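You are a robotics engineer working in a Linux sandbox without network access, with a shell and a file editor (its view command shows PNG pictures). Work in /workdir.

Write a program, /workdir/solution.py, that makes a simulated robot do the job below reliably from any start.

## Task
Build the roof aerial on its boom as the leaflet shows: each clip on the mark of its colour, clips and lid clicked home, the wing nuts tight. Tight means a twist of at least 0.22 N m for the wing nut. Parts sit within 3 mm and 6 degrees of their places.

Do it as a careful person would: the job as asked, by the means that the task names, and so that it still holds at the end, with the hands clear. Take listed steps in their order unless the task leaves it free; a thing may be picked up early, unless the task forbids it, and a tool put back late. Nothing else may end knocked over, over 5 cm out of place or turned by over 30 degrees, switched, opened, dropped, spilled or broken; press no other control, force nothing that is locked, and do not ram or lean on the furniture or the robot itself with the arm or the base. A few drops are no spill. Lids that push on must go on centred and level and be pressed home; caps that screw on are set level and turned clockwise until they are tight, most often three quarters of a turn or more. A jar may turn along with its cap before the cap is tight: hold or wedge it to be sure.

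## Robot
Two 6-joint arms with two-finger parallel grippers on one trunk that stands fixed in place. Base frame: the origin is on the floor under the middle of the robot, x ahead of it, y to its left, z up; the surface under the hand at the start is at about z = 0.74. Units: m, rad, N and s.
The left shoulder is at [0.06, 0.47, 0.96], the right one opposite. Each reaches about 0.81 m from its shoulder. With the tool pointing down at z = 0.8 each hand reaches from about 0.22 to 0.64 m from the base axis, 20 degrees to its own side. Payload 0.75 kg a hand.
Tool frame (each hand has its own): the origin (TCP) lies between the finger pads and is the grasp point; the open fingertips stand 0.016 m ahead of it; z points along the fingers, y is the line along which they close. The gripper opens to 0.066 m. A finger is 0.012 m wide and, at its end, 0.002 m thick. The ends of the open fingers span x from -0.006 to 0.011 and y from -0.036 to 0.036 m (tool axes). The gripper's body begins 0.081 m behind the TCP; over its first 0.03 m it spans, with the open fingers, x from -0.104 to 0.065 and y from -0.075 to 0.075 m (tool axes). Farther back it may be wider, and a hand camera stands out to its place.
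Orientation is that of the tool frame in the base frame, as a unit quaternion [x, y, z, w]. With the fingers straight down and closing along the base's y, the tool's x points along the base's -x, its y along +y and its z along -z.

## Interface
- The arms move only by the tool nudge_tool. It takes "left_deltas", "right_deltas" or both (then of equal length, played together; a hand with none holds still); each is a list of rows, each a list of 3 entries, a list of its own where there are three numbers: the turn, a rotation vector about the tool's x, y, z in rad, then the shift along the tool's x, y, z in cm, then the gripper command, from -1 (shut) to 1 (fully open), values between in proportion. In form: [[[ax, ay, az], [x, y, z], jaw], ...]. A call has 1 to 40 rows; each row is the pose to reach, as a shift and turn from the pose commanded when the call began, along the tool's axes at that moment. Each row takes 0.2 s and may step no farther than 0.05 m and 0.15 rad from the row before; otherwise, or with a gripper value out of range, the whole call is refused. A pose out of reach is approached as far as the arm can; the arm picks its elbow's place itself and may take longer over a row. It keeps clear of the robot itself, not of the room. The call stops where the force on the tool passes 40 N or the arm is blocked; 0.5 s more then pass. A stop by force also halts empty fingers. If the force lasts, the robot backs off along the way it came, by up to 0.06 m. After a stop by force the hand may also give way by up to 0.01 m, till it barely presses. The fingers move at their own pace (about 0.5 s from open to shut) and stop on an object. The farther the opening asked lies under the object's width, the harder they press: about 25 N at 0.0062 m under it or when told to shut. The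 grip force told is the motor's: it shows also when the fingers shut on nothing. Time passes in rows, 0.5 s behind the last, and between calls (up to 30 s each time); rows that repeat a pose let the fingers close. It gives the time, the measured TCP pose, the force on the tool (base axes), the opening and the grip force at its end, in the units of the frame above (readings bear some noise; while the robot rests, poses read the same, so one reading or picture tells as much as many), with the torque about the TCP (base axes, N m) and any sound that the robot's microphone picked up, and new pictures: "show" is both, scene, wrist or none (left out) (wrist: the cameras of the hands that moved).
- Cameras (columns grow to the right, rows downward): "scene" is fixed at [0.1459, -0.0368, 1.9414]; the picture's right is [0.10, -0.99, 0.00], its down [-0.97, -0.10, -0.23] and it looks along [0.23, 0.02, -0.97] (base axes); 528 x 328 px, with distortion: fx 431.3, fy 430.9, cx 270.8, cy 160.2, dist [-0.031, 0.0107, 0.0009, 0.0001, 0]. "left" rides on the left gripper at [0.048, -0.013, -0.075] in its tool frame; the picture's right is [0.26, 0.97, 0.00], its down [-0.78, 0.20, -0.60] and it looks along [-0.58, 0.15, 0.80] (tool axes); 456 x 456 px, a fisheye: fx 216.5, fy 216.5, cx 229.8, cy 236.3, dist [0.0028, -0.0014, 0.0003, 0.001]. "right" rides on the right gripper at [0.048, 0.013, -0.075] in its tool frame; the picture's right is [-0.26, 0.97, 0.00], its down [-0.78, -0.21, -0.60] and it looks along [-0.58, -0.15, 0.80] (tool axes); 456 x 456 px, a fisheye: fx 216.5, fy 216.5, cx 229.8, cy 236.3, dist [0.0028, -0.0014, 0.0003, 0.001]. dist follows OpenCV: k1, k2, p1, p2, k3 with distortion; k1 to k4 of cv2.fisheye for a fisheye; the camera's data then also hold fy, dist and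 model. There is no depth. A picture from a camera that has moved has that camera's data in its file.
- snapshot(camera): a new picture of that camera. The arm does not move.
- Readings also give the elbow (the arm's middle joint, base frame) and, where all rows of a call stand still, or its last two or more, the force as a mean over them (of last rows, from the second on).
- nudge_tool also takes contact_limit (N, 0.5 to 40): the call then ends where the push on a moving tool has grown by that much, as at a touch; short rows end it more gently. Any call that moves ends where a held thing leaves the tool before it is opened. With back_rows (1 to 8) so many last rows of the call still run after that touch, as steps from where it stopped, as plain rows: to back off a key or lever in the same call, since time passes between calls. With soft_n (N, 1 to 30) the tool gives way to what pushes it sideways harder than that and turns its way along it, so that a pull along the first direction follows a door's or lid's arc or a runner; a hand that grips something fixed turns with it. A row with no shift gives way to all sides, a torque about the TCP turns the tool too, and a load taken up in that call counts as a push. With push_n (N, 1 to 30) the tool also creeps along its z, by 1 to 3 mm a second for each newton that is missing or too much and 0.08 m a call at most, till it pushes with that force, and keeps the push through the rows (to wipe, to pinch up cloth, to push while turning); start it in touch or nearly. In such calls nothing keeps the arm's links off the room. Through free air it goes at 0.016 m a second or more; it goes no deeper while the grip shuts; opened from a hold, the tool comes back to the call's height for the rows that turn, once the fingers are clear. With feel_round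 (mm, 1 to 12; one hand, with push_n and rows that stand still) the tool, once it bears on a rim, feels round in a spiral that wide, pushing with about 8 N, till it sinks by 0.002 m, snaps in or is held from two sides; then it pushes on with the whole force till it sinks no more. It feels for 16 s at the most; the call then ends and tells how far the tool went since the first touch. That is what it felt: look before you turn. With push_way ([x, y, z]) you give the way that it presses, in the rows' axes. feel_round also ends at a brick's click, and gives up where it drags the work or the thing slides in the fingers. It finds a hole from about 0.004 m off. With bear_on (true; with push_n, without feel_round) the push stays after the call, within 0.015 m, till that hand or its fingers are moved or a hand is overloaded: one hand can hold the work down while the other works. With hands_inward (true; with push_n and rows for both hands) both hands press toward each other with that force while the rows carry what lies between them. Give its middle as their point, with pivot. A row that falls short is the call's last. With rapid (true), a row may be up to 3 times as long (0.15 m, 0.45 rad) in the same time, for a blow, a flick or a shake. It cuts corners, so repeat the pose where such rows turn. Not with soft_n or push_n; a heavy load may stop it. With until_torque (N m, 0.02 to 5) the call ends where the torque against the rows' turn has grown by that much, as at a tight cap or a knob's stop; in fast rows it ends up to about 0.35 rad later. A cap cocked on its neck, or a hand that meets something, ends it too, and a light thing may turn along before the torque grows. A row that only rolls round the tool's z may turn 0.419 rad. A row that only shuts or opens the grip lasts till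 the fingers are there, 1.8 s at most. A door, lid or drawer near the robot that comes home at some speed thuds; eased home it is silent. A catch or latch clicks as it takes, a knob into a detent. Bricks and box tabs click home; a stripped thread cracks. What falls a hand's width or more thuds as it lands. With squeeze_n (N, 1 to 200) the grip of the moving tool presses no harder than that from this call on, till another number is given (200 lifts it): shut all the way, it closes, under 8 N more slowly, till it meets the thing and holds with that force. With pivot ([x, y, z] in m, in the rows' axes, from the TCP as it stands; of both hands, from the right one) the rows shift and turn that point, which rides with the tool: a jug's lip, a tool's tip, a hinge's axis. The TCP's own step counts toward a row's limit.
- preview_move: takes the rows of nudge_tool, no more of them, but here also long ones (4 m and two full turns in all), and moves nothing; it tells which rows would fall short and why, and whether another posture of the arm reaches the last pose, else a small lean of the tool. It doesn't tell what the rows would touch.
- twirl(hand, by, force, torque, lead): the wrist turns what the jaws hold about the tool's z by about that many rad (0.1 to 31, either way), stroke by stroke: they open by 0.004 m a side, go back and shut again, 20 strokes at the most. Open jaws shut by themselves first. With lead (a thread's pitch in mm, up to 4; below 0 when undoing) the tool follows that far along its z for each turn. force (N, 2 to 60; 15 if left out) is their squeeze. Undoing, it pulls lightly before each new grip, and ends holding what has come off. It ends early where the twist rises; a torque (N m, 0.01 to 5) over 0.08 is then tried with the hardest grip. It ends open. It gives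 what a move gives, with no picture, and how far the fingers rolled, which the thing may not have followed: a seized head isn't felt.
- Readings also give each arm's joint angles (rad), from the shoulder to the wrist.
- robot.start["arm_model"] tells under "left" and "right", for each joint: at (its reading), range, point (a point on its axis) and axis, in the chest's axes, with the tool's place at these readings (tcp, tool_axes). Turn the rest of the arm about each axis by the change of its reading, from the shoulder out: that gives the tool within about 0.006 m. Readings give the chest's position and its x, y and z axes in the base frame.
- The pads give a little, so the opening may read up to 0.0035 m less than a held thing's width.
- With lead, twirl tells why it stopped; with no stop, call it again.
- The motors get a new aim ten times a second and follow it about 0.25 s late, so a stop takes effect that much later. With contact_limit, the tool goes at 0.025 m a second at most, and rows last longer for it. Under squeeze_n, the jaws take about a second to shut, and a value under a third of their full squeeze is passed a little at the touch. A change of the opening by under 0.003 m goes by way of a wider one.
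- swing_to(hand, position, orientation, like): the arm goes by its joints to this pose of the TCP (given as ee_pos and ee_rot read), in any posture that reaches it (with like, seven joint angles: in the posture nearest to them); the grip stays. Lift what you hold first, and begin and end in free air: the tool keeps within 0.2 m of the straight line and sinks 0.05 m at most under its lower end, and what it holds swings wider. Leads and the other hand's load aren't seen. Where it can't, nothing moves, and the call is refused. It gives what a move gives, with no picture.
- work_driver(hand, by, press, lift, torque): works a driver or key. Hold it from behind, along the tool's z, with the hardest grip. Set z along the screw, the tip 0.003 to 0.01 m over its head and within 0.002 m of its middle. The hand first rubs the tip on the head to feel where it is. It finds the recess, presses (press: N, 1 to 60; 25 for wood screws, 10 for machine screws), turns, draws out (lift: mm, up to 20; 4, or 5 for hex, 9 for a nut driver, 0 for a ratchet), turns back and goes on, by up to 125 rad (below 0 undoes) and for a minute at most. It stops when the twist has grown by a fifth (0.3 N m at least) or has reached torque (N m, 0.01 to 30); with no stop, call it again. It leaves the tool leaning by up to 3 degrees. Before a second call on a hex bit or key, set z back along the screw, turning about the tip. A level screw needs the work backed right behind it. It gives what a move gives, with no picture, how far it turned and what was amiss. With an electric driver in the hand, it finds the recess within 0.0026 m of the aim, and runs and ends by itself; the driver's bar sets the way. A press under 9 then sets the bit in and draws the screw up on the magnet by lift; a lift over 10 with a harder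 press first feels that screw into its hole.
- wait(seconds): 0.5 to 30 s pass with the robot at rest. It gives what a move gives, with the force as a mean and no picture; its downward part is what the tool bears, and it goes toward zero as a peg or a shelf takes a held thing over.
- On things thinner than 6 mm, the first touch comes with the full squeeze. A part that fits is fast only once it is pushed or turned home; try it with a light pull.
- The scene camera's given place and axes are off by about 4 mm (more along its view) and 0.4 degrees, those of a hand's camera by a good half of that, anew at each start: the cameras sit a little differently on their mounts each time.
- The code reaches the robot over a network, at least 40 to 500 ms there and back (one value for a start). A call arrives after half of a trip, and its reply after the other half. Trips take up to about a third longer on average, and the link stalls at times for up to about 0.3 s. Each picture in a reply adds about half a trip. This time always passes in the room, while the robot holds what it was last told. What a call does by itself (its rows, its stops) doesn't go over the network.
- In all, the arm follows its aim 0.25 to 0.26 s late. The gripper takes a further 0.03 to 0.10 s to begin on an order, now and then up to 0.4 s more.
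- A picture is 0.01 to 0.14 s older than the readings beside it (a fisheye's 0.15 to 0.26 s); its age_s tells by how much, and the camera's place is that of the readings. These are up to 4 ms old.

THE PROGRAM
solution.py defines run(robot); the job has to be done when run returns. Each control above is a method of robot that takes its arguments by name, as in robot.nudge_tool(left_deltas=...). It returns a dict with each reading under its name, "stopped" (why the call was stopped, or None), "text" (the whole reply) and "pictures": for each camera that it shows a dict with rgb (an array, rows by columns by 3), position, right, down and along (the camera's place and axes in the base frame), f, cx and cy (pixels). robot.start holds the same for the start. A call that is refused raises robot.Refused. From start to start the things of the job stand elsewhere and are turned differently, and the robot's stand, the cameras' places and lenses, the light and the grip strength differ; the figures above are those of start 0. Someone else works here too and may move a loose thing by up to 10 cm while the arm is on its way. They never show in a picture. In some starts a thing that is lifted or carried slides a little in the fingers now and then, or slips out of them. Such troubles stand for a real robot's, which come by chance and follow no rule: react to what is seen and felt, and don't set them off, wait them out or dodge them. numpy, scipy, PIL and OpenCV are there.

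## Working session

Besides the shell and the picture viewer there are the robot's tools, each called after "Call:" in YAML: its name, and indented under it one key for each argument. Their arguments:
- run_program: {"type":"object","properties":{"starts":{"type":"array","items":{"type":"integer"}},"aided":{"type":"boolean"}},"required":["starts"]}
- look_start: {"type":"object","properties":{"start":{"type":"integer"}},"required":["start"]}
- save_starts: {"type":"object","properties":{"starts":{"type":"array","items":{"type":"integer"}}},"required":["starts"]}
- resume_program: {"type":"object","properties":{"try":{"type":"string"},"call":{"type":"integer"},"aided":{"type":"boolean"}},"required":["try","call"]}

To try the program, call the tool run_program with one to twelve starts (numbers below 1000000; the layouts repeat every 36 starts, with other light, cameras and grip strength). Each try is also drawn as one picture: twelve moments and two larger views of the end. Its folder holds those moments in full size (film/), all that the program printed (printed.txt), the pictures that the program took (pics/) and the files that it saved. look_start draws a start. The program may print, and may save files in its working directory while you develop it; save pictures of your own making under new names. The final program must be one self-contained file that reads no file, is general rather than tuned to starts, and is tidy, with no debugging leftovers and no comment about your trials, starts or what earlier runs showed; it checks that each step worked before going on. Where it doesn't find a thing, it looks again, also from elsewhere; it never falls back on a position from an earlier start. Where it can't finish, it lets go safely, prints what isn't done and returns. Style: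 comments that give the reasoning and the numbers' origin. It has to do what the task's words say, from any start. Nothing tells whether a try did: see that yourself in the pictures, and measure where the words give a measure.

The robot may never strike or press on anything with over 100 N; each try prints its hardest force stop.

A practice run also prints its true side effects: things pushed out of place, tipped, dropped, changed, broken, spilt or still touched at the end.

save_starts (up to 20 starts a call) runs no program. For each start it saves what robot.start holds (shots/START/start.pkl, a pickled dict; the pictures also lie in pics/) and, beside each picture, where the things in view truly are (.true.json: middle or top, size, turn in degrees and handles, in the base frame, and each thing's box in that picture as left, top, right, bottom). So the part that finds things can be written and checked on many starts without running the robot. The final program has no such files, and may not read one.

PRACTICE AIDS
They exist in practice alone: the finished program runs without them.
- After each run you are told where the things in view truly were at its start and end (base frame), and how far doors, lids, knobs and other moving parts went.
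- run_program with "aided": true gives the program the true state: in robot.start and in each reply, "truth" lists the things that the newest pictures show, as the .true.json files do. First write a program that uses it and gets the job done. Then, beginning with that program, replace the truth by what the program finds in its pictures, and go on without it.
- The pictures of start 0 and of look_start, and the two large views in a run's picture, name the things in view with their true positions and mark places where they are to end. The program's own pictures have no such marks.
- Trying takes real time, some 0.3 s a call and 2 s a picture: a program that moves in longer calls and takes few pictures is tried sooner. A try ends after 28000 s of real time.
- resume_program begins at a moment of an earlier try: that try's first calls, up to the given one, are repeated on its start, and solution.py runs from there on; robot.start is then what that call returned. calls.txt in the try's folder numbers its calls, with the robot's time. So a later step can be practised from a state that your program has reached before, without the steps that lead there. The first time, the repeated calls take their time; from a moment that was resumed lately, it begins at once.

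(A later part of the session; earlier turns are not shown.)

```bash
cd /workdir && ls . src dev runs && cat src/10_geometry.py
```

```text
.:
dev
pics
runs
shots
solution.py
src
start0
tmp

dev:
ba1.py
ba2.py
cam.py
col.py
col2.py
e1.py
e2.py
e3.py
e4.py
fing.py
geo.py
k1.py
k2.py
k3.py
k4.py
lay.py
lib0.py
logwrap.py
mk.sh
ov.py
plot.py
recon.py
reg.py
reg2.py
rp.py
t1.py
t2.py
t3.py
x1.py
x2.py
x3.py
xa.py

runs:
002_start1
004_start0
005_start0
005_start36
006_start0
007_start0
008_start11
008_start13
008_start17
008_start2
008_start22
008_start28
008_start33
008_start5
009_start11
009_start17
009_start2
009_start33
010_start0
011_start0
012_start0
013_start0
014_start0
015_start0

src:
10_geometry.py
20_pictures.py
30_belief.py
40_arm.py
50_room.py
"""Builds the roof aerial on its boom, in the order of the leaflet.

The arms' own readings are some degrees off, while the pegs and studs allow about a
millimetre. So everything is measured by the hand cameras: a solid model of each part
is fitted to the edges in the pictures, and one Kalman filter keeps the parts' poses
together with the errors of the arms. A part that cannot be taken to its seat with
one grip is set down on a bare patch of the table and taken anew, by either hand.

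Poses are 4 x 4 matrices. Lengths are in metres, except in the drawings of the parts.
"""
import functools
import itertools

import cv2
import numpy as np
from scipy.spatial.transform import Rotation

MM = 0.001
DEGREE = np.pi / 180
TABLE = 0.74


# ---------------------------------------------------------------- poses

inv = np.linalg.inv
norm = np.linalg.norm


def pose(shift=(0, 0, 0), turn=(0, 0, 0)):
    matrix = np.eye(4)
    matrix[:3, :3] = cv2.Rodrigues(np.array(turn, float))[0]
    matrix[:3, 3] = shift
    return matrix


def about_z(angle):
    return pose(turn=(0, 0, angle))


def raised(matrix, height):
    return pose((0, 0, height)) @ matrix


def apply(matrix, points):
    return points @ matrix[:3, :3].T + matrix[:3, 3]


def nudged(matrix, step):
    """The pose moved by a step (shift, then rotation vector) in its own axes."""
    return matrix @ pose(step[:3], step[3:])


def step_between(first, second):
    matrix = inv(first) @ second
    return np.r_[matrix[:3, 3], Rotation.from_matrix(matrix[:3, :3]).as_rotvec()]


def adjoint(matrix):
    """Converts a small step in the pose's own axes into one in the outer frame."""
    axes, origin = matrix[:3, :3], matrix[:3, 3]
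    return np.block([[axes, np.cross(origin, axes.T).T], [np.zeros((3, 3)), axes]])


def doubt(millimetres, degrees):
    """Standard deviations of a pose, along and about its own axes."""
    return np.r_[np.ones(3) * millimetres * MM, np.ones(3) * degrees * DEGREE]


FINGERS_DOWN = pose(turn=(0, np.pi, 0))


# ---------------------------------------------------------------- solids

def loft(first, second, paint):
    """A convex solid between two outlines with equally many corners, given in mm."""
    return np.array(first, float) * MM, np.array(second, float) * MM, paint


def prism(outline, axis, low, high, paint):
    outline = np.array(outline, float)
    return loft(np.insert(outline, axis, low, 1), np.insert(outline, axis, high, 1), paint)


def rectangle(x0, x1, y0, y1, z):
    return [(x0, y0, z), (x1, y0, z), (x1, y1, z), (x0, y1, z)]


def box(x0, x1, y0, y1, z0, z1, paint):
    return loft(rectangle(x0, x1, y0, y1, z0), rectangle(x0, x1, y0, y1, z1), paint)


def rod(start, end, radius, paint):
    along = np.subtract(end, start) / norm(np.subtract(end, start))
    across = np.cross(along, (0, 1, 0) if abs(along[2]) > 0.9 else (0, 0, 1))
    angles = np.arange(16)[:, None] * np.pi / 8
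    ring = radius * (np.cos(angles) * across + np.sin(angles) * np.cross(along, across))
    return loft(start + ring, end + ring, paint)


def hole(y, z, radius):
    return rod((0, y, z - 0.1), (0, y, z + 0.02), radius, 'hole')


class Shape:
    """Convex solids, kept as planes (to cast rays) and as edges (to fit pictures)."""

    def __init__(self, solids):
        self.solids = solids
        normals, offsets, starts, ends, faces, firsts = [], [], [], [], [], [0]
        for low, high, _ in solids:
            count, i = len(low), np.arange(len(low))
            low_next, high_next = np.roll(low, -1, 0), np.roll(high, -1, 0)
            normal = np.vstack([np.cross(low_next - high, high_next - low),
                                np.cross(low[1] - low[0], low[2] - low[0]),
                                np.cross(high[1] - high[0], high[2] - high[0])])
            on_face = np.vstack([(low + high + low_next + high_next) / 4, low[0], high[0]])
            outward = np.sign(((on_face - (low + high).mean(0) / 2) * normal).sum(1))
            normal *= (outward / norm(normal, axis=1))[:, None]
            normals.append(normal)
            offsets.append((normal * on_face).sum(1))
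            starts += [low, low, high]
            ends += [high, low_next, high_next]
            faces += [firsts[-1] + np.c_[i, other]
                      for other in ((i - 1) % count, i * 0 + count, i * 0 + count + 1)]
            firsts.append(firsts[-1] + count + 2)
        self.normals, self.offsets = np.vstack(normals), np.concatenate(offsets)
        self.starts, self.ends, self.faces = np.vstack(starts), np.vstack(ends), np.vstack(faces)
        self.firsts = firsts[:-1]
        self.owners = np.repeat(np.arange(len(solids)), np.diff(firsts))
        self.paints = np.array([solid[2] for solid in solids])
        self.low, self.high = self.starts.min(0), self.starts.max(0)

    def cast(self, origin, rays):
        """The rays that come near: their numbers, and the range, paint and normal they hit."""
        with np.errstate(all='ignore'):
            near, far = np.sort([(self.low - origin) / rays, (self.high - origin) / rays], axis=0)
            chosen = np.flatnonzero(np.maximum(near.max(1), 0) < far.min(1))
            slope = rays[chosen] @ self.normals.T
            ranges = (self.offsets - self.normals @ origin) / slope
        entries = np.where(slope < 0, ranges, -np.inf)
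        enter = np.maximum.reduceat(entries, self.firsts, 1)
        leave = np.minimum.reduceat(np.where(slope >= 0, ranges, np.inf), self.firsts, 1)
        enter = np.where((enter < leave) & (enter > 0), enter, np.inf)
        solid = enter.argmin(1)
        face = np.where(self.owners == solid[:, None], entries, -np.inf).argmax(1)
        return chosen, enter.min(1), self.paints[solid], self.normals[face]

    def edges(self, eye):
        """Points, 0.5 mm apart, on the outlines and creases facing the eye; their steps."""
        facing = (self.normals @ eye > self.offsets)[self.faces]
        creased = self.normals[self.faces].prod(1).sum(1) < 0.9
        span = self.ends - self.starts
        shown = (facing.sum(1) == 1) | facing.all(1) & creased
        counts = np.round(norm(span, axis=1) / (0.5 * MM)).astype(int) * shown
        edge = np.repeat(np.arange(len(span)), counts)
        along = np.arange(len(edge)) - (np.cumsum(counts) - counts)[edge] + 0.5
        steps = span[edge] / counts[edge, None]
        return self.starts[edge] + steps * along[:, None], steps


# ---------------------------------------------------------------- the kit
# Drawings in mm, measured in close pictures. Each part is drawn the way it sits on the
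# boom: x across the boom, y along it toward the studs, z up from the part's foot. The
# polished rods are drawn as thin as they look, for their flanks mirror the table.

COLOURS = ('red', 'orange', 'yellow', 'green', 'blue', 'purple', 'white')
MARKS = {'black': 60, **{colour: -44 * i for i, colour in enumerate(COLOURS)}}
STUD_TOPS = {264: 75, 180: 75, 122: 66}
SIDES = (1, -1)


def boom_solids():
    solids = [box(-9, 9, -280, 280, 30, 48, 'alloy')]
    solids += [box(-9, 9, s * 280, s * 282, 30, 48, 'black') for s in SIDES]
    solids += [rod((0, y, 47), (0, y, top), 2.8, 'steel') for y, top in STUD_TOPS.items()]
    for colour, y in MARKS.items():
        solids += [box(s * 3.5, s * 9.1, y - 6, y + 6, 40, 48.1, colour) for s in SIDES]
        solids.append(hole(y, 48, 2))
    return solids


def cradle_solids():
    posts = ((-292, -276), (-161, -147), (88, 102), (262, 292))
    return [box(-22, 22, -292, 292, 0, 10, 'wood')] + [
        box(-18, 18, y0, y1, 10, 42, 'wood') for y0, y1 in posts]


def legs(half_length, paint):
    return [box(s * 9.3, s * 14.4, -half_length, half_length, 0, 12, paint) for s in SIDES]


def director_solids(colour):
    reach = 92 - 4 * COLOURS.index(colour)
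    return legs(8, colour) + [box(-14.4, 14.4, -8, 8, 12, 27, colour),
                              rod((-reach, 0, 21.3), (reach, 0, 21.3), 2.8, 'chrome')]


def dipole_solids():
    solids = legs(15, 'black') + [box(-25, 25, -20, 20, 12, 24.5, 'black'),
                                  box(-16, 16, -11, 11, 24, 25.6, 'board')]
    for s in SIDES:
        bend = [(s * (104.5 + 14 * np.sin(a)), s * 14 * np.cos(a), 18.5)
                for a in np.linspace(0, np.pi, 6)]
        course = [(-s * 104.5, s * 14, 18.5)] + bend
        solids += [rod(a, b, 2.2, 'chrome') for a, b in itertools.pairwise(course)]
        solids += [box(s * 21.4, s * 25, -20, 20, 24, 36, 'black'),
                   box(-25, 25, s * 16.4, s * 20, 24, 36, 'black')]
    return solids


def lid_solids():
    return [box(-25, 25, -20, 20, 6.3, 14.6, 'grey'), box(-21, 21, -16, 16, 0, 6.3, 'grey'),
            rod((0, 0, 14), (0, 0, 25), 4.5, 'chrome')]


def saddle_solids():
    solids = [box(-16, 16, -6, 6, 0, 5.7, 'black')]
    for s in SIDES:
        half = [(s * y, z) for y, z in ((6, 0), (55, 0), (55, 16), (20, 16), (6, 5.7))]
        solids += [prism(half, 0, -16, 16, 'black'), hole(s * 42, 16, 3.2)]
    return solids


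def strap_solids():
    solids = [box(-13, 13, -9.1, 9.1, 12, 15, 'brass')]
    for s in SIDES:
        slope = [(s * y, z) for y, z in ((9.1, 15), (20.3, 3), (19.3, 0), (8.1, 12))]
        solids += [prism(slope, 0, -13, 13, 'brass'), hole(s * 42, 3, 3.2),
                   box(-13, 13, s * 19.3, s * 55, 0, 3, 'brass')]
    return solids


def reflector_solids():
    return legs(13, 'black') + [box(-14.4, 14.4, -13, 13, 12, 18, 'black'),
                                box(-150, 150, -13, 13, 18, 21, 'alloy'), hole(0, 21, 3.3)]


def nut_solids():
    wing = ((5.9, 2.1), (16.5, 10.5), (16.6, 19.1), (14.1, 21.8), (9, 20.3), (5.9, 11.4))
    return [rod((0, 0, 0), (0, 0, 10), 7.6, 'steel'), hole(0, 10, 3)] + [
        prism([(s * y, z) for y, z in wing], 0, -2, 2, 'steel') for s in SIDES]


def finger_solids(opening, sections, paint):
    """Both fingers in the tool frame; a section's y counts outward from the pad."""
    solids = []
    for s in SIDES:
        pad = opening / MM / 2
        outlines = [rectangle(x0, x1, s * (pad + y0), s * (pad + y1), z)
                    for x0, x1, y0, y1, z in sections]
        solids += [loft(a, b, paint) for a, b in itertools.pairwise(outlines)]
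    return solids


# The tapered ends as the camera sees them, and a slightly larger cover of the whole finger.
FINGER_ENDS = ((-1.8, 8.2, 0, 2, 15.7), (-21.6, 19.2, 5.5, 26.1, -40))
FINGER_COVER = ((-2.6, 9, -0.6, 2.8, 16.5), (-23, 20.5, 3.5, 27, -40), (-23, 33, 4, 34, -50),
                (-23, 33, 4, 34, -81))


# ---------------------------------------------------------------- arm geometry
# From robot.start["arm_model"]: waist, shoulder and elbow, then a wrist whose three axes
# meet. The left arm counts its rolls the other way round.

HANDS = {'left': -1, 'right': 1}
UPPER_ARM, FOREARM, HAND_LENGTH = (0.06, 0, 0.30), 0.30, 0.1995
ELBOW_STRAIGHT = np.arctan2(UPPER_ARM[0], UPPER_ARM[2])


def shoulder(hand):
    return np.array([0.06, -0.47 * HANDS[hand], 0.96])


def joint_axes(hand):
    roll, pitch = (0, 0, HANDS[hand]), (0, 1, 0)
    return np.array([roll, pitch, pitch, roll, pitch, roll])


def joint_frames(hand, angles):
    """The frame of each joint; the last one is the tool's."""
    still = (0, 0, 0)
    links = (shoulder(hand), still, UPPER_ARM, (0, 0, FOREARM), still, (0, 0, HAND_LENGTH))
    steps = map(pose, links, joint_axes(hand) * angles[:, None])
    return list(itertools.accumulate(steps, np.matmul))


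def tool_pose(hand, angles):
    return joint_frames(hand, angles)[-1]


def joint_twists(hand, angles):
    """Columns: the step that a turn of each joint gives the tool, in the base frame."""
    return np.transpose([adjoint(frame)[:, 3:] @ axis for frame, axis
                         in zip(joint_frames(hand, angles), joint_axes(hand))])


def joint_angles(hand, poses):
    """Elbow-up angles for one tool pose or an array of them; NaN beyond the reach."""
    side, upper = HANDS[hand], norm(UPPER_ARM)
    wrist = poses[..., :3, 3] - HAND_LENGTH * poses[..., :3, 2] - shoulder(hand)
    x, y, z = np.moveaxis(wrist, -1, 0)
    cosine = (x * x + y * y + z * z - upper ** 2 - FOREARM ** 2) / (2 * upper * FOREARM)
    bend = np.arccos(np.where(abs(cosine) < 1, cosine, np.nan))
    waist = np.arctan2(y, x)
    lean = (np.arctan2(np.hypot(x, y), z)
            - np.arctan2(FOREARM * np.sin(bend), upper + FOREARM * np.cos(bend)))

    def mix(angle, first, second):
        cos, sin = np.cos(angle)[..., None], np.sin(angle)[..., None]
        return cos * first + sin * second, cos * second - sin * first

    # The rows of the tool's orientation as seen from the forearm.
    outward, row_y = mix(waist, poses[..., 0, :3], poses[..., 1, :3])
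    row_z, row_x = mix(lean + bend, poses[..., 2, :3], outward)
    return np.stack([side * waist, lean - ELBOW_STRAIGHT, bend + ELBOW_STRAIGHT,
                     side * np.arctan2(row_y[..., 2], row_x[..., 2]),
                     np.arccos(np.clip(row_z[..., 2], -1, 1)),
                     side * np.arctan2(row_z[..., 1], -row_z[..., 0])], -1)


def joint_loads(angles):
    """The arm's own weight on each joint, as about 1 with the arm stretched out."""
    slope = angles[1] + angles[2]
    hand = np.sin(slope + angles[4])
    elbow = np.sin(slope) + 0.2 * hand
    return np.array([0, (1.8 * np.sin(angles[1] + ELBOW_STRAIGHT) + elbow) / 2.3, elbow,
                     0, hand, 0])
```

```bash
cd /workdir && cat src/20_pictures.py src/30_belief.py
```

```text
# ---------------------------------------------------------------- pictures
# A pixel's tone is (brightness, red against blue, green against both), in logarithms and
# counted from the table's tone, which takes out the light and the camera's colour cast.
# Each paint has its middle tone and its spread, sampled under many lights.

PAINTS = {
    'table': ((-0.1, 0.02, 0), (0.9, 0.17, 0.07)),
    'red': ((-0.3, 0.62, -0.43), (1.5, 0.55, 0.22)),
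    'orange': ((0, 0.92, 0.07), (1.3, 0.52, 0.17)),
    'yellow': ((0.1, 0.80, 0.46), (1.3, 0.75, 0.26)),
    'green': ((-0.3, -0.58, 0.56), (1.4, 0.45, 0.30)),
    'blue': ((-0.3, -1.35, -0.09), (1.4, 0.55, 0.22)),
    'purple': ((-0.1, -0.70, -0.49), (1.4, 0.42, 0.27)),
    'white': ((0.6, -0.38, 0.01), (0.65, 0.20, 0.10)),
    'alloy': ((0.75, -0.50, 0), (0.65, 0.25, 0.10)),
    'chrome': ((0.6, -0.45, 0), (0.7, 0.25, 0.10)),
    'grey': ((0.3, -0.48, 0), (0.5, 0.20, 0.10)),
    'steel': ((0.2, -0.42, 0), (0.7, 0.25, 0.10)),
    'black': ((-0.8, -0.42, -0.01), (0.85, 0.27, 0.12)),
    'board': ((-0.5, -0.60, 0.36), (1.0, 0.35, 0.22)),
    'brass': ((0.15, 0.10, 0.21), (0.8, 0.42, 0.11)),
}
MIRRORS = ('alloy', 'brass')
WOOD_HUE = (0.51, 0.01)
IMAGE_CIRCLE = 230


def sample(image, pixels, how=cv2.INTER_LINEAR):
    return cv2.remap(image, pixels.astype(np.float32), None, how)


def cast(scene, rays):
    """Range, paint and normal of what camera rays hit among (shape, pose) pairs."""
    ranges = np.full(len(rays), np.inf)
    paints = np.full(len(rays), '', 'U8')
    normals = np.zeros((len(rays), 3))
    for shape, place in scene:
        chosen, reach, paint, normal = shape.cast(inv(place)[:3, 3], rays @ place[:3, :3])
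        nearer = reach < ranges[chosen]
        chosen = chosen[nearer]
        ranges[chosen], paints[chosen] = reach[nearer], paint[nearer]
        normals[chosen] = normal[nearer] @ place[:3, :3].T
    return ranges, paints, normals


class View:
    """One picture of a hand's fisheye camera, with the readings that go with it."""

    def __init__(self, arm, picture):
        self.arm, self.angles, self.opening = arm, arm.angles, arm.opening
        self.focal = np.float32([picture['f'], picture['fy']])
        self.centre = np.float32([picture['cx'], picture['cy']])
        self.bulge = np.float32([*picture['dist'][::-1], 1])
        self.rgb = cv2.GaussianBlur(picture['rgb'].astype(np.float32), (0, 0), 0.6)
        self.fingers = Shape(finger_solids(self.opening, FINGER_COVER, 'finger'))
        red, green, blue = cv2.split(np.log(self.rgb + 8))
        self.raw = cv2.merge([(red + green + blue) / 3, red - blue, green - (red + blue) / 2])
        arm.wood_hues.append(self.middle_tone(WOOD_HUE, (0.22, 0.12))[1:])

    def middle_tone(self, hue, spread):
        alike = (abs(self.raw[..., 1:] - hue) < spread).all(2)
        return np.median(self.raw[alike | ~alike.any()], axis=0)

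    def tones(self):
        # The hue is pooled over the camera's pictures, as a tan wall may fill a single one.
        hue = np.median(self.arm.wood_hues, axis=0)
        return self.raw - np.r_[self.middle_tone(hue, (0.1, 0.04))[0], hue]

    def unhidden(self):
        """1 for the pixels that look past the fingers, else 0; cast at every fourth."""
        rows, columns = np.mgrid[2:self.rgb.shape[0]:4, 2:self.rgb.shape[1]:4]
        pixels = np.c_[columns.ravel(), rows.ravel()]
        ranges, _, _ = cast([(self.fingers, inv(self.arm.camera.local))], self.rays(pixels))
        free = np.float32(np.isinf(ranges) & self.shows(pixels)).reshape(rows.shape)
        return cv2.resize(cv2.erode(free, None), self.rgb.shape[1::-1])

    def project(self, points):
        x, y, z = np.moveaxis(points, -1, 0)
        radius = np.hypot(x, y) + 1e-12
        angle = np.arctan2(radius, z)
        scale = angle * np.polyval(self.bulge, angle * angle) / radius
        return points[..., :2] * scale[..., None] * self.focal + self.centre

    def rays(self, pixels):
        flat = (pixels - self.centre) / self.focal
        angle = radius = norm(flat, axis=1) + 1e-12
        for _ in range(3):
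            angle = radius / np.polyval(self.bulge, angle * angle)
        return np.c_[flat * (np.sin(angle) / radius)[:, None], np.cos(angle)]

    def shows(self, pixels):
        inside = ((pixels > 4) & (pixels < np.array(self.rgb.shape[1::-1]) - 5)).all(-1)
        return inside & (norm(pixels - self.centre, axis=-1) < IMAGE_CIRCLE)

    def likeness(self, paint):
        """From 0 to 1 for each pixel: how much it looks like the paint."""
        middle, spread = np.float32(PAINTS[paint])
        return 1 / (1 + (((self.tones - middle) / spread) ** 2 @ np.ones(3, np.float32)) ** 2)


class Outline:
    """Points on those edges of a shape that a view should show, with the paint each side."""

    def __init__(self, view, shape, place, others):
        self.view = view
        points, steps = shape.edges(inv(place)[:3, 3])
        pixels = view.project(apply(place, points))
        along = view.project(apply(place, points + steps)) - pixels
        length = norm(along, axis=1) + 1e-9
        # A point every 2.5 pixels: nearer ones would only repeat each other.
        kept = (np.diff(np.cumsum(np.r_[0, length]) // 2.5) > 0) & view.shows(pixels)
        points, pixels = points[kept], pixels[kept]
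        across = (along / length[:, None])[kept, ::-1] * (1, -1)
        seen = apply(place, points)
        depth = norm(seen, axis=1)
        rays = np.vstack([seen / depth[:, None], view.rays(pixels - across),
                          view.rays(pixels + across)])
        ranges, paints, normals = cast([(shape, place)] + others, rays)
        ranges, paints = ranges.reshape(3, -1), paints.reshape(3, -1)[1:]
        normals = normals.reshape(3, -1, 3)[1:]
        hidden = ((ranges[0] < depth - 0.4 * MM) | (ranges.min(0) < depth - 6 * MM)
                  | (paints == 'finger').any(0))
        # The cradle looks like the table, and so do the metal flanks that mirror it.
        paints[(paints == 'wood') | np.isin(paints, MIRRORS) & (normals @ place[:3, 2] < 0.3)] = ''
        creased = (normals.prod(0).sum(1) < 0.9) & ~np.isin(paints[0], ('', 'chrome'))
        kept = ~hidden & ((paints[0] != paints[1]) | creased)
        self.points, self.across, self.paints = points[kept], across[kept], paints[:, kept]

    def pixels(self, place):
        return self.view.project(apply(place, self.points))

    def flow(self, place):
        """How each point moves in the picture for each component of a step of the shape."""
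        moved = [self.pixels(nudged(place, 1e-6 * unit)) for unit in np.eye(6)]
        return np.stack(moved - self.pixels(place), -1) * 1e6

    def contrast(self, pixels, blur):
        """For each row of pixel places: how well the paints change there as drawn."""
        score, total = np.zeros(len(pixels)), 1e-9
        for paint in sorted(PAINTS.keys() & set(self.paints.ravel())):
            side = (self.paints[1] == paint) * 1 - (self.paints[0] == paint)
            chosen = np.flatnonzero(side)
            if len(chosen):
                # By the root of their number, so that small marks count beside long edges.
                weight = np.sqrt(len(chosen))
                chosen = chosen[::len(chosen) // 100 + 1]
                image = cv2.GaussianBlur(self.view.likeness(paint), (0, 0), 0.7 * blur)
                inward = (self.across * side[:, None])[chosen] * (blur + 0.5)
                score += weight * (sample(image, pixels[:, chosen] + inward)
                                   - sample(image, pixels[:, chosen] - inward)).mean(1)
                total += weight
        return score / total

    def gaps(self, place, spread):
        """How far across each point the likeliest edge lies, and how strong that is."""
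        offsets = np.arange(-np.ceil(2 * spread) - 1, np.ceil(2 * spread) + 1.1, 0.5)
        line = self.pixels(place)[:, None] + self.across[:, None] * offsets[:, None]
        along = self.across[:, None, ::-1] * (1, -1)
        profile = sum(sample(self.view.rgb, line + k * along, cv2.INTER_CUBIC) for k in (-1, 0, 1))
        slope = norm(profile[:, 2:] - profile[:, :-2], axis=2) / 3
        before, here, after, offsets = slope[:, :-2], slope[:, 1:-1], slope[:, 2:], offsets[2:-2]
        peaks = np.where((here >= before) & (here >= after), here, 0)
        best = (np.minimum(peaks, 30) * np.exp(-0.5 * (offsets / spread) ** 2)).argmax(1)
        rows = np.arange(len(best))
        before, here, after = before[rows, best], peaks[rows, best], after[rows, best]
        summit = np.clip((before - after) / np.minimum(before - 2 * here + after, -1e-6), -1, 1)
        return offsets[best] + 0.25 * summit, here


def match_paints(outline, place, covariance):
    """Searches the likely poses, from coarse to fine, for the one whose paints fit best."""
    chance = np.random.default_rng(0)
    flow, stiffness = outline.flow(place), inv(covariance)
    best, spread = np.zeros(6), covariance
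    for _ in range(6):
        sway = np.sqrt(np.einsum('nij,jk,nik->n', flow, spread, flow).mean())
        if sway < 1:
            break
        steps = best + chance.normal(size=(int(np.clip(200 * sway, 500, 5000)), 6)) @ (
            np.linalg.cholesky(spread).T)
        steps[0] = best
        turns = Rotation.from_rotvec(steps[:, 3:]).as_matrix()
        points = outline.points @ turns.transpose(0, 2, 1) + steps[:, None, :3]
        score = outline.contrast(outline.view.project(apply(place, points)),
                                 np.clip(sway / 4, 1, 4))
        score *= np.exp(-0.01 * ((steps @ stiffness) * steps).sum(1))
        leaders = steps[np.argsort(-score)[:20]]
        best = leaders[0]
        spread = (leaders - best).T @ (leaders - best) / 40 + 0.02 * spread
    return nudged(place, best)


class Fit:
    """A shape's pose in the camera's frame, fitted to a view from an uncertain guess."""

    def __init__(self, view, shape, guess, covariance, others):
        self.support = self.contrast = 0
        outline = Outline(view, shape, guess, others)
        self.in_sight = len(outline.points) >= 15
        if not self.in_sight:
            return
        painted = np.isin(outline.paints, list(PAINTS)).any()
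        place = match_paints(outline, guess, covariance) if painted else guess
        outline = Outline(view, shape, place, others)
        if len(outline.points) < 12:
            return
        stiffness = inv(covariance)
        for spread in (2, 1.5, 1, 1) if painted else (6, 4, 3, 2, 1.5, 1):
            gaps, strength = outline.gaps(place, spread)
            slopes = np.einsum('ni,nij->nj', outline.across, outline.flow(place))
            step = step_between(guess, place)
            wanted = gaps + slopes @ step
            for _ in range(4):
                # Faint edges count less, and those far from the others' verdict hardly at all.
                weight = (np.minimum(strength / 12, 1) / (1 + (gaps / spread) ** 2) / spread) ** 2
                self.information = slopes.T @ (slopes * weight[:, None])
                self.pull = slopes.T @ (weight * wanted)
                step = np.linalg.solve(self.information + stiffness, self.pull)
                gaps = wanted - slopes @ step
            place = nudged(guess, step)
        # The drawings are good to about 0.5 mm, which is over a pixel from close by.
        slack = max(1, 0.5 * MM * view.focal[0] / norm(place[:3, 3]))
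        self.support = np.mean((abs(gaps) < slack) & (strength > 5))
        self.contrast = outline.contrast(outline.pixels(place)[None], 1)[0] if painted else 1
        self.outline, self.place, self.step = outline, place, step

    @property
    def good(self):
        return self.support > 0.5 and self.contrast > 0.2


# ---------------------------------------------------------------- what is believed

class Belief:
    """A Kalman filter over the errors of both arms and the poses of all things."""

    def __init__(self):
        self.values, self.covariance = np.zeros(0), np.zeros((0, 0))

    def add(self, deviations):
        count = len(deviations)
        slot = slice(len(self.values), len(self.values) + count)
        self.values = np.pad(self.values, (0, count))
        self.covariance = np.pad(self.covariance, (0, count))
        self.fade(slot, deviations)
        return slot

    def fade(self, slot, deviations, kept=0.0):
        """Forgets what was learnt about some values, all of it or all but a share."""
        self.values[slot] *= kept
        self.covariance[slot] *= kept
        self.covariance[:, slot] *= kept
        self.loosen(slot, np.sqrt(1 - kept ** 2) * np.array(deviations))

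    def loosen(self, slot, deviations):
        self.covariance[slot, slot] += np.diag(np.square(deviations))

    def spread(self, slopes):
        return slopes @ self.covariance @ slopes.T

    def learn(self, slopes, fit, floor):
        """Takes in a fit, which is trusted no further than the floor however sharp it is."""
        spread = self.spread(slopes) + np.diag(floor ** 2)
        gain = self.covariance @ slopes.T @ inv(np.eye(6) + fit.information @ spread)
        self.values += gain @ fit.pull
        self.covariance -= gain @ fit.information @ (slopes @ self.covariance)
        self.covariance = (self.covariance + self.covariance.T) / 2


class Frame:
    """An uncertain pose that rides on another frame, on a hand or on the room (None)."""

    def __init__(self, belief):
        self.belief, self.slot = belief, belief.add(np.zeros(6))
        self.carrier = self.anchor = None

    def put(self, carrier, anchor, deviations):
        self.carrier, self.anchor = carrier, anchor
        self.belief.fade(self.slot, deviations)

    def loosen(self, deviations):
        self.belief.loosen(self.slot, deviations)

    @property
    def local(self):
        return nudged(self.anchor, self.belief.values[self.slot])

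    @property
    def pose(self):
        return self.carrier.pose @ self.local if self.carrier else self.local

    def slopes(self):
        """How the pose moves in the base frame with each value of the belief."""
        slopes = self.carrier.slopes() if self.carrier else np.zeros((6, len(self.belief.values)))
        slopes[:, self.slot] += adjoint(self.pose)
        return slopes


class TrueHand:
    """Where a hand truly is, given its joint readings and what is known of their errors."""

    # In rad for each joint, from pictures of known things: a fixed offset, bending under
    # the arm's weight, a rest that changes with the posture, and the encoders' steps.
    OFFSET = (0.015, 0.015, 0.015, 0.04, 0.04, 0.04)
    BENDING = (0, 0.01, 0.01, 0, 0.01, 0)
    WANDER = (0.001, 0.001, 0.0015, 0.003, 0.003, 0.003)
    ROUNDING = (0.0006,) * 6

    def __init__(self, belief, name, angles):
        self.belief, self.name, self.angles = belief, name, angles
        self.offset, self.bending = belief.add(self.OFFSET), belief.add(self.BENDING)
        self.wander, self.rounding = belief.add(self.WANDER), belief.add(self.ROUNDING)
        self.mount = Frame(belief)
        self.mount.put(None, pose(shoulder(name)), doubt(4, 0.3))

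    def read(self, angles):
        travel = norm(angles - self.angles)
        if travel > 0:
            self.belief.fade(self.wander, self.WANDER, kept=np.exp(-travel / 0.8))
            self.belief.fade(self.rounding, self.ROUNDING)
        self.angles = angles

    def errors(self, angles):
        values = self.belief.values
        return (values[self.offset] + values[self.bending] * joint_loads(angles)
                + values[self.wander] + values[self.rounding])

    @property
    def stand(self):
        return self.mount.pose @ inv(self.mount.anchor)

    def pose_at(self, angles):
        return self.stand @ tool_pose(self.name, angles + self.errors(angles))

    @property
    def pose(self):
        return self.pose_at(self.angles)

    def angles_for(self, target):
        """The readings at which the hand truly has the target pose."""
        true = joint_angles(self.name, inv(self.stand) @ target)
        return true - self.errors(true - self.errors(true))

    def slopes(self):
        slopes = self.mount.slopes()
        twists = joint_twists(self.name, self.angles + self.errors(self.angles))
        slopes[:, self.offset] = slopes[:, self.wander] = slopes[:, self.rounding] = twists
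        slopes[:, self.bending] = twists * joint_loads(self.angles)
        return slopes
```

```bash
cd /workdir && cat src/40_arm.py src/50_room.py
```

```text
# ---------------------------------------------------------------- moving an arm

class Setback(Exception):
    """A step did not go as meant; the part is to be looked for and tried anew."""


WIDE_OPEN = 0.066


class Arm:
    """Moves one arm by its joints, making up for their sag and friction."""

    def __init__(self, robot, name, belief):
        self.robot, self.name = robot, name
        self.take_readings(robot.start)
        self.hand = TrueHand(belief, name, self.angles)
        self.ways = np.zeros(6)
        self.asked_opening = WIDE_OPEN
        self.held = None
        self.wood_hues = []
        picture = robot.start['pictures'][name]
        axes = np.transpose([picture['right'], picture['down'], picture['along']])
        told = pose(picture['position'], Rotation.from_matrix(axes).as_rotvec())
        self.camera = Frame(belief)
        self.camera.put(self.hand, inv(tool_pose(name, self.angles)) @ told, doubt(1.5, 0.3))

    def take_readings(self, reply):
        # The third of the seven angles belongs to no joint.
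        self.angles = np.delete(reply[self.name + '_joint angles'], 2)
        self.opening = reply[self.name + '_grip_width']
        self.force = np.array(reply[self.name + '_contact_force'])
        self.torque = np.array(reply[self.name + '_torque'])

    def aim(self, angles, ways):
        """The pose to command so that joints coming these ways stop at these angles.

        Measured by moving to and fro: each joint stops short by its friction, and the
        shoulder and the elbow also sag under their load (rad).
        """
        load = joint_loads(angles)[1]
        friction = np.array([0.0024, 0.005 + 0.017 * load, 0.007, 0.0024, 0.004, 0.0025])
        sag = np.array([0, 0.025 * load, 0.005, 0, 0, 0])
        return tool_pose(self.name, angles - sag + friction * ways)

    def course(self, waypoints, pace):
        """Commanded poses through joint waypoints, the first being the present one."""
        here = self.angles
        aims = [self.aim(here, self.ways)]
        for goal in waypoints:
            # Under half a step of the encoders a joint is as near as it can be told.
            moving = abs(goal - here) > 0.0008
            goal = np.where(moving, goal, here)
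            self.ways = np.where(moving, np.sign(goal - here), self.ways)
            fine = [self.aim(angles, self.ways) for angles in np.linspace(here, goal, 9)]
            steps = np.array([step_between(a, b) for a, b in itertools.pairwise(fine)])
            rows = 8 * max(norm(steps[:, :3], axis=1).max() / pace,
                           norm(steps[:, 3:], axis=1).max() / 0.135)
            if norm(step_between(aims[-1], fine[0])) > 0.002:
                aims.append(fine[0])
            aims += [self.aim(angles, self.ways)
                     for angles in np.linspace(here, goal, int(rows) + 2)[1:]]
            here = goal
        return aims

    def play(self, aims, **options):
        """Sends commanded poses as rows, 40 to a call, and gives the last reply."""
        jaw = 2 * self.asked_opening / WIDE_OPEN - 1
        for first in range(0, len(aims) - 1, 40):
            steps = [step_between(aims[first], aim) for aim in aims[first + 1:first + 41]]
            rows = [[step[3:].tolist(), (step[:3] * 100).tolist(), jaw] for step in steps]
            reply = self.robot.nudge_tool(**{self.name + '_deltas': rows}, **options)
            self.take_readings(reply)
            self.hand.read(self.angles)
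            if reply['stopped']:
                self.ways = np.zeros(6)
                break
        return reply

    def follow(self, waypoints, pace=0.04):
        aims = self.course(waypoints, pace)
        reply = self.play(aims + aims[-1:])
        if reply['stopped']:
            raise Setback(reply['stopped'])
        return reply

    def line(self, start, target):
        """Joint waypoints, 15 mm apart at most, along a straight line of the true hand."""
        step = step_between(start, target)
        shares = np.linspace(0, 1, int(norm(step[:3]) / 0.015) + 2)[1:]
        return [self.hand.angles_for(nudged(start, share * step)) for share in shares]

    def slide(self, target, pace=0.01):
        waypoints = self.line(self.hand.pose, target)
        if np.isnan(waypoints).any():
            raise Setback('out of reach')
        return self.follow(waypoints, pace)

    def settle(self, target, pace=0.01, within=1.0 * MM):
        """Goes straight to a pose in free air and corrects what the joints fell short by."""
        self.slide(target, pace)
        for _ in range(3):
            miss = step_between(self.hand.pose, target)
            if norm(miss[:3]) < within and norm(miss[3:]) < 0.7 * DEGREE:
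                break
            # Every move scatters by some 0.6 mm, so half of a small miss is mere chance.
            self.slide(nudged(self.hand.pose, miss * (0.5 if norm(miss[:3]) < 2.5 * MM else 0.9)))

    def set_opening(self, opening):
        self.asked_opening = float(np.clip(opening, 0, WIDE_OPEN))
        return self.play([np.eye(4)] * 5)

    def view(self):
        return View(self, self.robot.snapshot(camera=self.name)['pictures'][self.name])


# ---------------------------------------------------------------- the table and its things

CELL = 2 * MM
GRID = np.moveaxis(np.mgrid[0.15:0.95:CELL, -0.85:0.95:CELL], 0, -1)
ON_TABLE = doubt((4, 4, 0.1), (0.1, 0.1, 6))
FIT_FLOOR = doubt(0.3, 0.15)


def cells(points):
    """Index into maps of the table; points beyond it get its border."""
    index = np.rint((points[..., :2] - GRID[0, 0]) / CELL).astype(int)
    return tuple(np.moveaxis(np.clip(index, 0, np.array(GRID.shape[:2]) - 1), -1, 0))


def widened(image, by):
    size = 2 * round(by / CELL) + 1
    return cv2.dilate(np.float32(image), cv2.getStructuringElement(cv2.MORPH_ELLIPSE, (size, size)))


class Thing(Frame):
    def __init__(self, belief, name, solids):
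        super().__init__(belief)
        self.name, self.shape = name, Shape(solids)
        self.found = False
        # Its upper and lower skin, by rays from far above and far below.
        low, high = self.shape.low + 0.1 * MM, self.shape.high
        flat = np.mgrid[low[0]:high[0]:1.3 * MM, low[1]:high[1]:1.3 * MM, 0:1].reshape(3, -1).T
        self.top, paints = self.skin(flat, np.array([0, 0, 50.0]))
        self.patches = {paint: paints == paint for paint in np.unique(paints)}
        self.underside, _ = self.skin(flat, np.array([0, 0, -50.0]))

    def skin(self, flat, eye):
        chosen, ranges, paints, _ = self.shape.cast(eye, flat - eye)
        hit = np.isfinite(ranges)
        return eye + (flat - eye)[chosen[hit]] * ranges[hit, None], paints[hit]

    def stencils(self, turn):
        """Its top view, turned: for each paint a mask, and the ring of table around it."""
        half = int(norm(self.top[:, :2], axis=1).max() / CELL) + 8
        index = np.rint(apply(about_z(turn), self.top)[:, :2] / CELL).astype(int) + half
        masks = {paint: np.zeros((2 * half + 1,) * 2, np.float32) for paint in self.patches}
        for paint, mask in masks.items():
            mask[tuple(index[self.patches[paint]].T)] = 1
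        whole = sum(masks.values()) > 0
        masks['table'] = widened(whole, 12 * MM) - widened(whole, 6 * MM)
        return {paint: mask / mask.sum() for paint, mask in masks.items() if paint in PAINTS}


def camera_pose(view):
    return view.arm.hand.pose_at(view.angles) @ view.arm.camera.local


def sightings(view, points):
    """The pixels of a map of points, and their worth: slanting looks smear and hide things."""
    camera = np.float32(camera_pose(view))
    rays = np.float32(points) - camera[:3, 3]
    pixels = view.project(rays @ camera[:3, :3])
    steepness = rays[..., 2] ** 2 / (rays ** 2 @ np.ones(3, np.float32))
    return pixels, sample(view.unhidden, pixels) * steepness ** 6


def best_views(views, place):
    return sorted(views, key=lambda view: -sightings(view, [[place[:3, 3]]])[1].item())


def plan_view(views, paint, height, ground=GRID):
    """How much the level at this height looks like the paint, seen from above."""
    total, weights = 0, 1e-3
    level = np.insert(ground, 2, TABLE + height, -1)
    for view in views:
        pixels, weight = sightings(view, level)
        total, weights = total + weight * sample(view.likeness(paint), pixels), weights + weight
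    return total / weights


class Room:
    """The things on the table, as far as the pictures have shown them."""

    def __init__(self, belief, parts):
        self.belief, self.parts = belief, parts
        self.boom = Thing(belief, 'boom', boom_solids() + cradle_solids())

    def things(self, but=None):
        return [thing for thing in [self.boom] + self.parts if thing.found and thing is not but]

    def fit(self, view, thing):
        """Fits a thing to a view, and gives how the fit hangs on the belief."""
        camera = view.arm.camera
        seen_from = inv(camera.pose)
        slopes = adjoint(inv(thing.pose)) @ (thing.slopes() - camera.slopes())
        others = [(other.shape, seen_from @ other.pose) for other in self.things(but=thing)]
        others.append((view.fingers, inv(camera.local)))
        # It searches wider than the filter believes, lest one bad fit lock out good ones.
        spread = 2 * self.belief.spread(slopes) + np.diag((2 * FIT_FLOOR) ** 2)
        return Fit(view, thing.shape, seen_from @ thing.pose, spread, others), slopes

    def observe(self, view, things):
        """Learns from where a view shows these things, and gives their fits."""
        view.arm.hand.read(view.angles)
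        fits = {}
        for thing in things:
            fits[thing], slopes = self.fit(view, thing)
            if fits[thing].good:
                self.belief.learn(slopes, fits[thing], FIT_FLOOR)
        view.arm.hand.read(view.arm.angles)
        return fits

    def observe_fingers(self, view):
        """The fingers' outline tells how the camera truly sits on the hand."""
        arm = view.arm
        slopes = adjoint(inv(arm.hand.pose)) @ (arm.hand.slopes() - arm.camera.slopes())
        shape = Shape(finger_solids(view.opening, FINGER_ENDS, 'pad'))
        roots = Shape(finger_solids(view.opening, FINGER_COVER[1:], 'finger'))
        guess = inv(arm.camera.local)
        fit = Fit(view, shape, guess, 2 * self.belief.spread(slopes), [(roots, guess)])
        if fit.good:
            self.belief.learn(slopes, fit, FIT_FLOOR)
        return fit

    def likely_places(self, thing, views, ground=GRID, slack=0):
        """Upright poses on the table whose top view looks like the thing, the best first."""
        taken = np.zeros(GRID.shape[:2])
        for other in self.things(but=thing):
            taken[cells(apply(other.pose, other.top))] = 1
        free = 1 - widened(taken, 4 * MM)[cells(ground)]
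        plans = {paint: free * plan_view(views, paint, thing.top[patch, 2].mean(), ground)
                 for paint, patch in thing.patches.items() if paint in PAINTS}
        plans = {paint: widened(plan, slack) for paint, plan in plans.items()}
        table = np.maximum(plan_view(views, 'table', thing.top[:, 2].mean(), ground), 1 - free)
        best, turns = np.zeros((2,) + table.shape)
        # All parts look the same after half a turn; the boom does not.
        for turn in np.arange(0, 360 if thing is self.boom else 180, 5) * DEGREE:
            stencils = thing.stencils(turn)
            ring = stencils['table']
            shares = [np.maximum(cv2.filter2D(plan, -1, stencils[paint] - ring), 0.02)
                      for paint, plan in plans.items()]
            score = np.prod(shares, axis=0) ** (1 / len(shares)) * cv2.filter2D(table, -1, ring)
            turns[score > best] = turn
            best = np.maximum(best, score)
        while best.max() > 0.06:
            cell = np.unravel_index(best.argmax(), best.shape)
            yield best[cell], pose((*ground[cell], TABLE), (0, 0, turns[cell]))
            best[norm(ground - ground[cell], axis=-1) < 0.025] = 0

    def find(self, thing, views, ground=GRID):
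        """Looks for a thing all over the ground, and confirms it by its edges."""
        thing.found = False
        for score, place in itertools.islice(self.likely_places(thing, views, ground), 4):
            thing.put(None, place, ON_TABLE)
            fits = [self.observe(view, [thing])[thing] for view in best_views(views, place)[:4]]
            print(thing.name, '%.2f' % score, [(round(float(f.support), 2), round(float(f.contrast), 2)) for f in fits])
            if any(fit.good for fit in fits):
                thing.found = True
                break
        return thing.found
```

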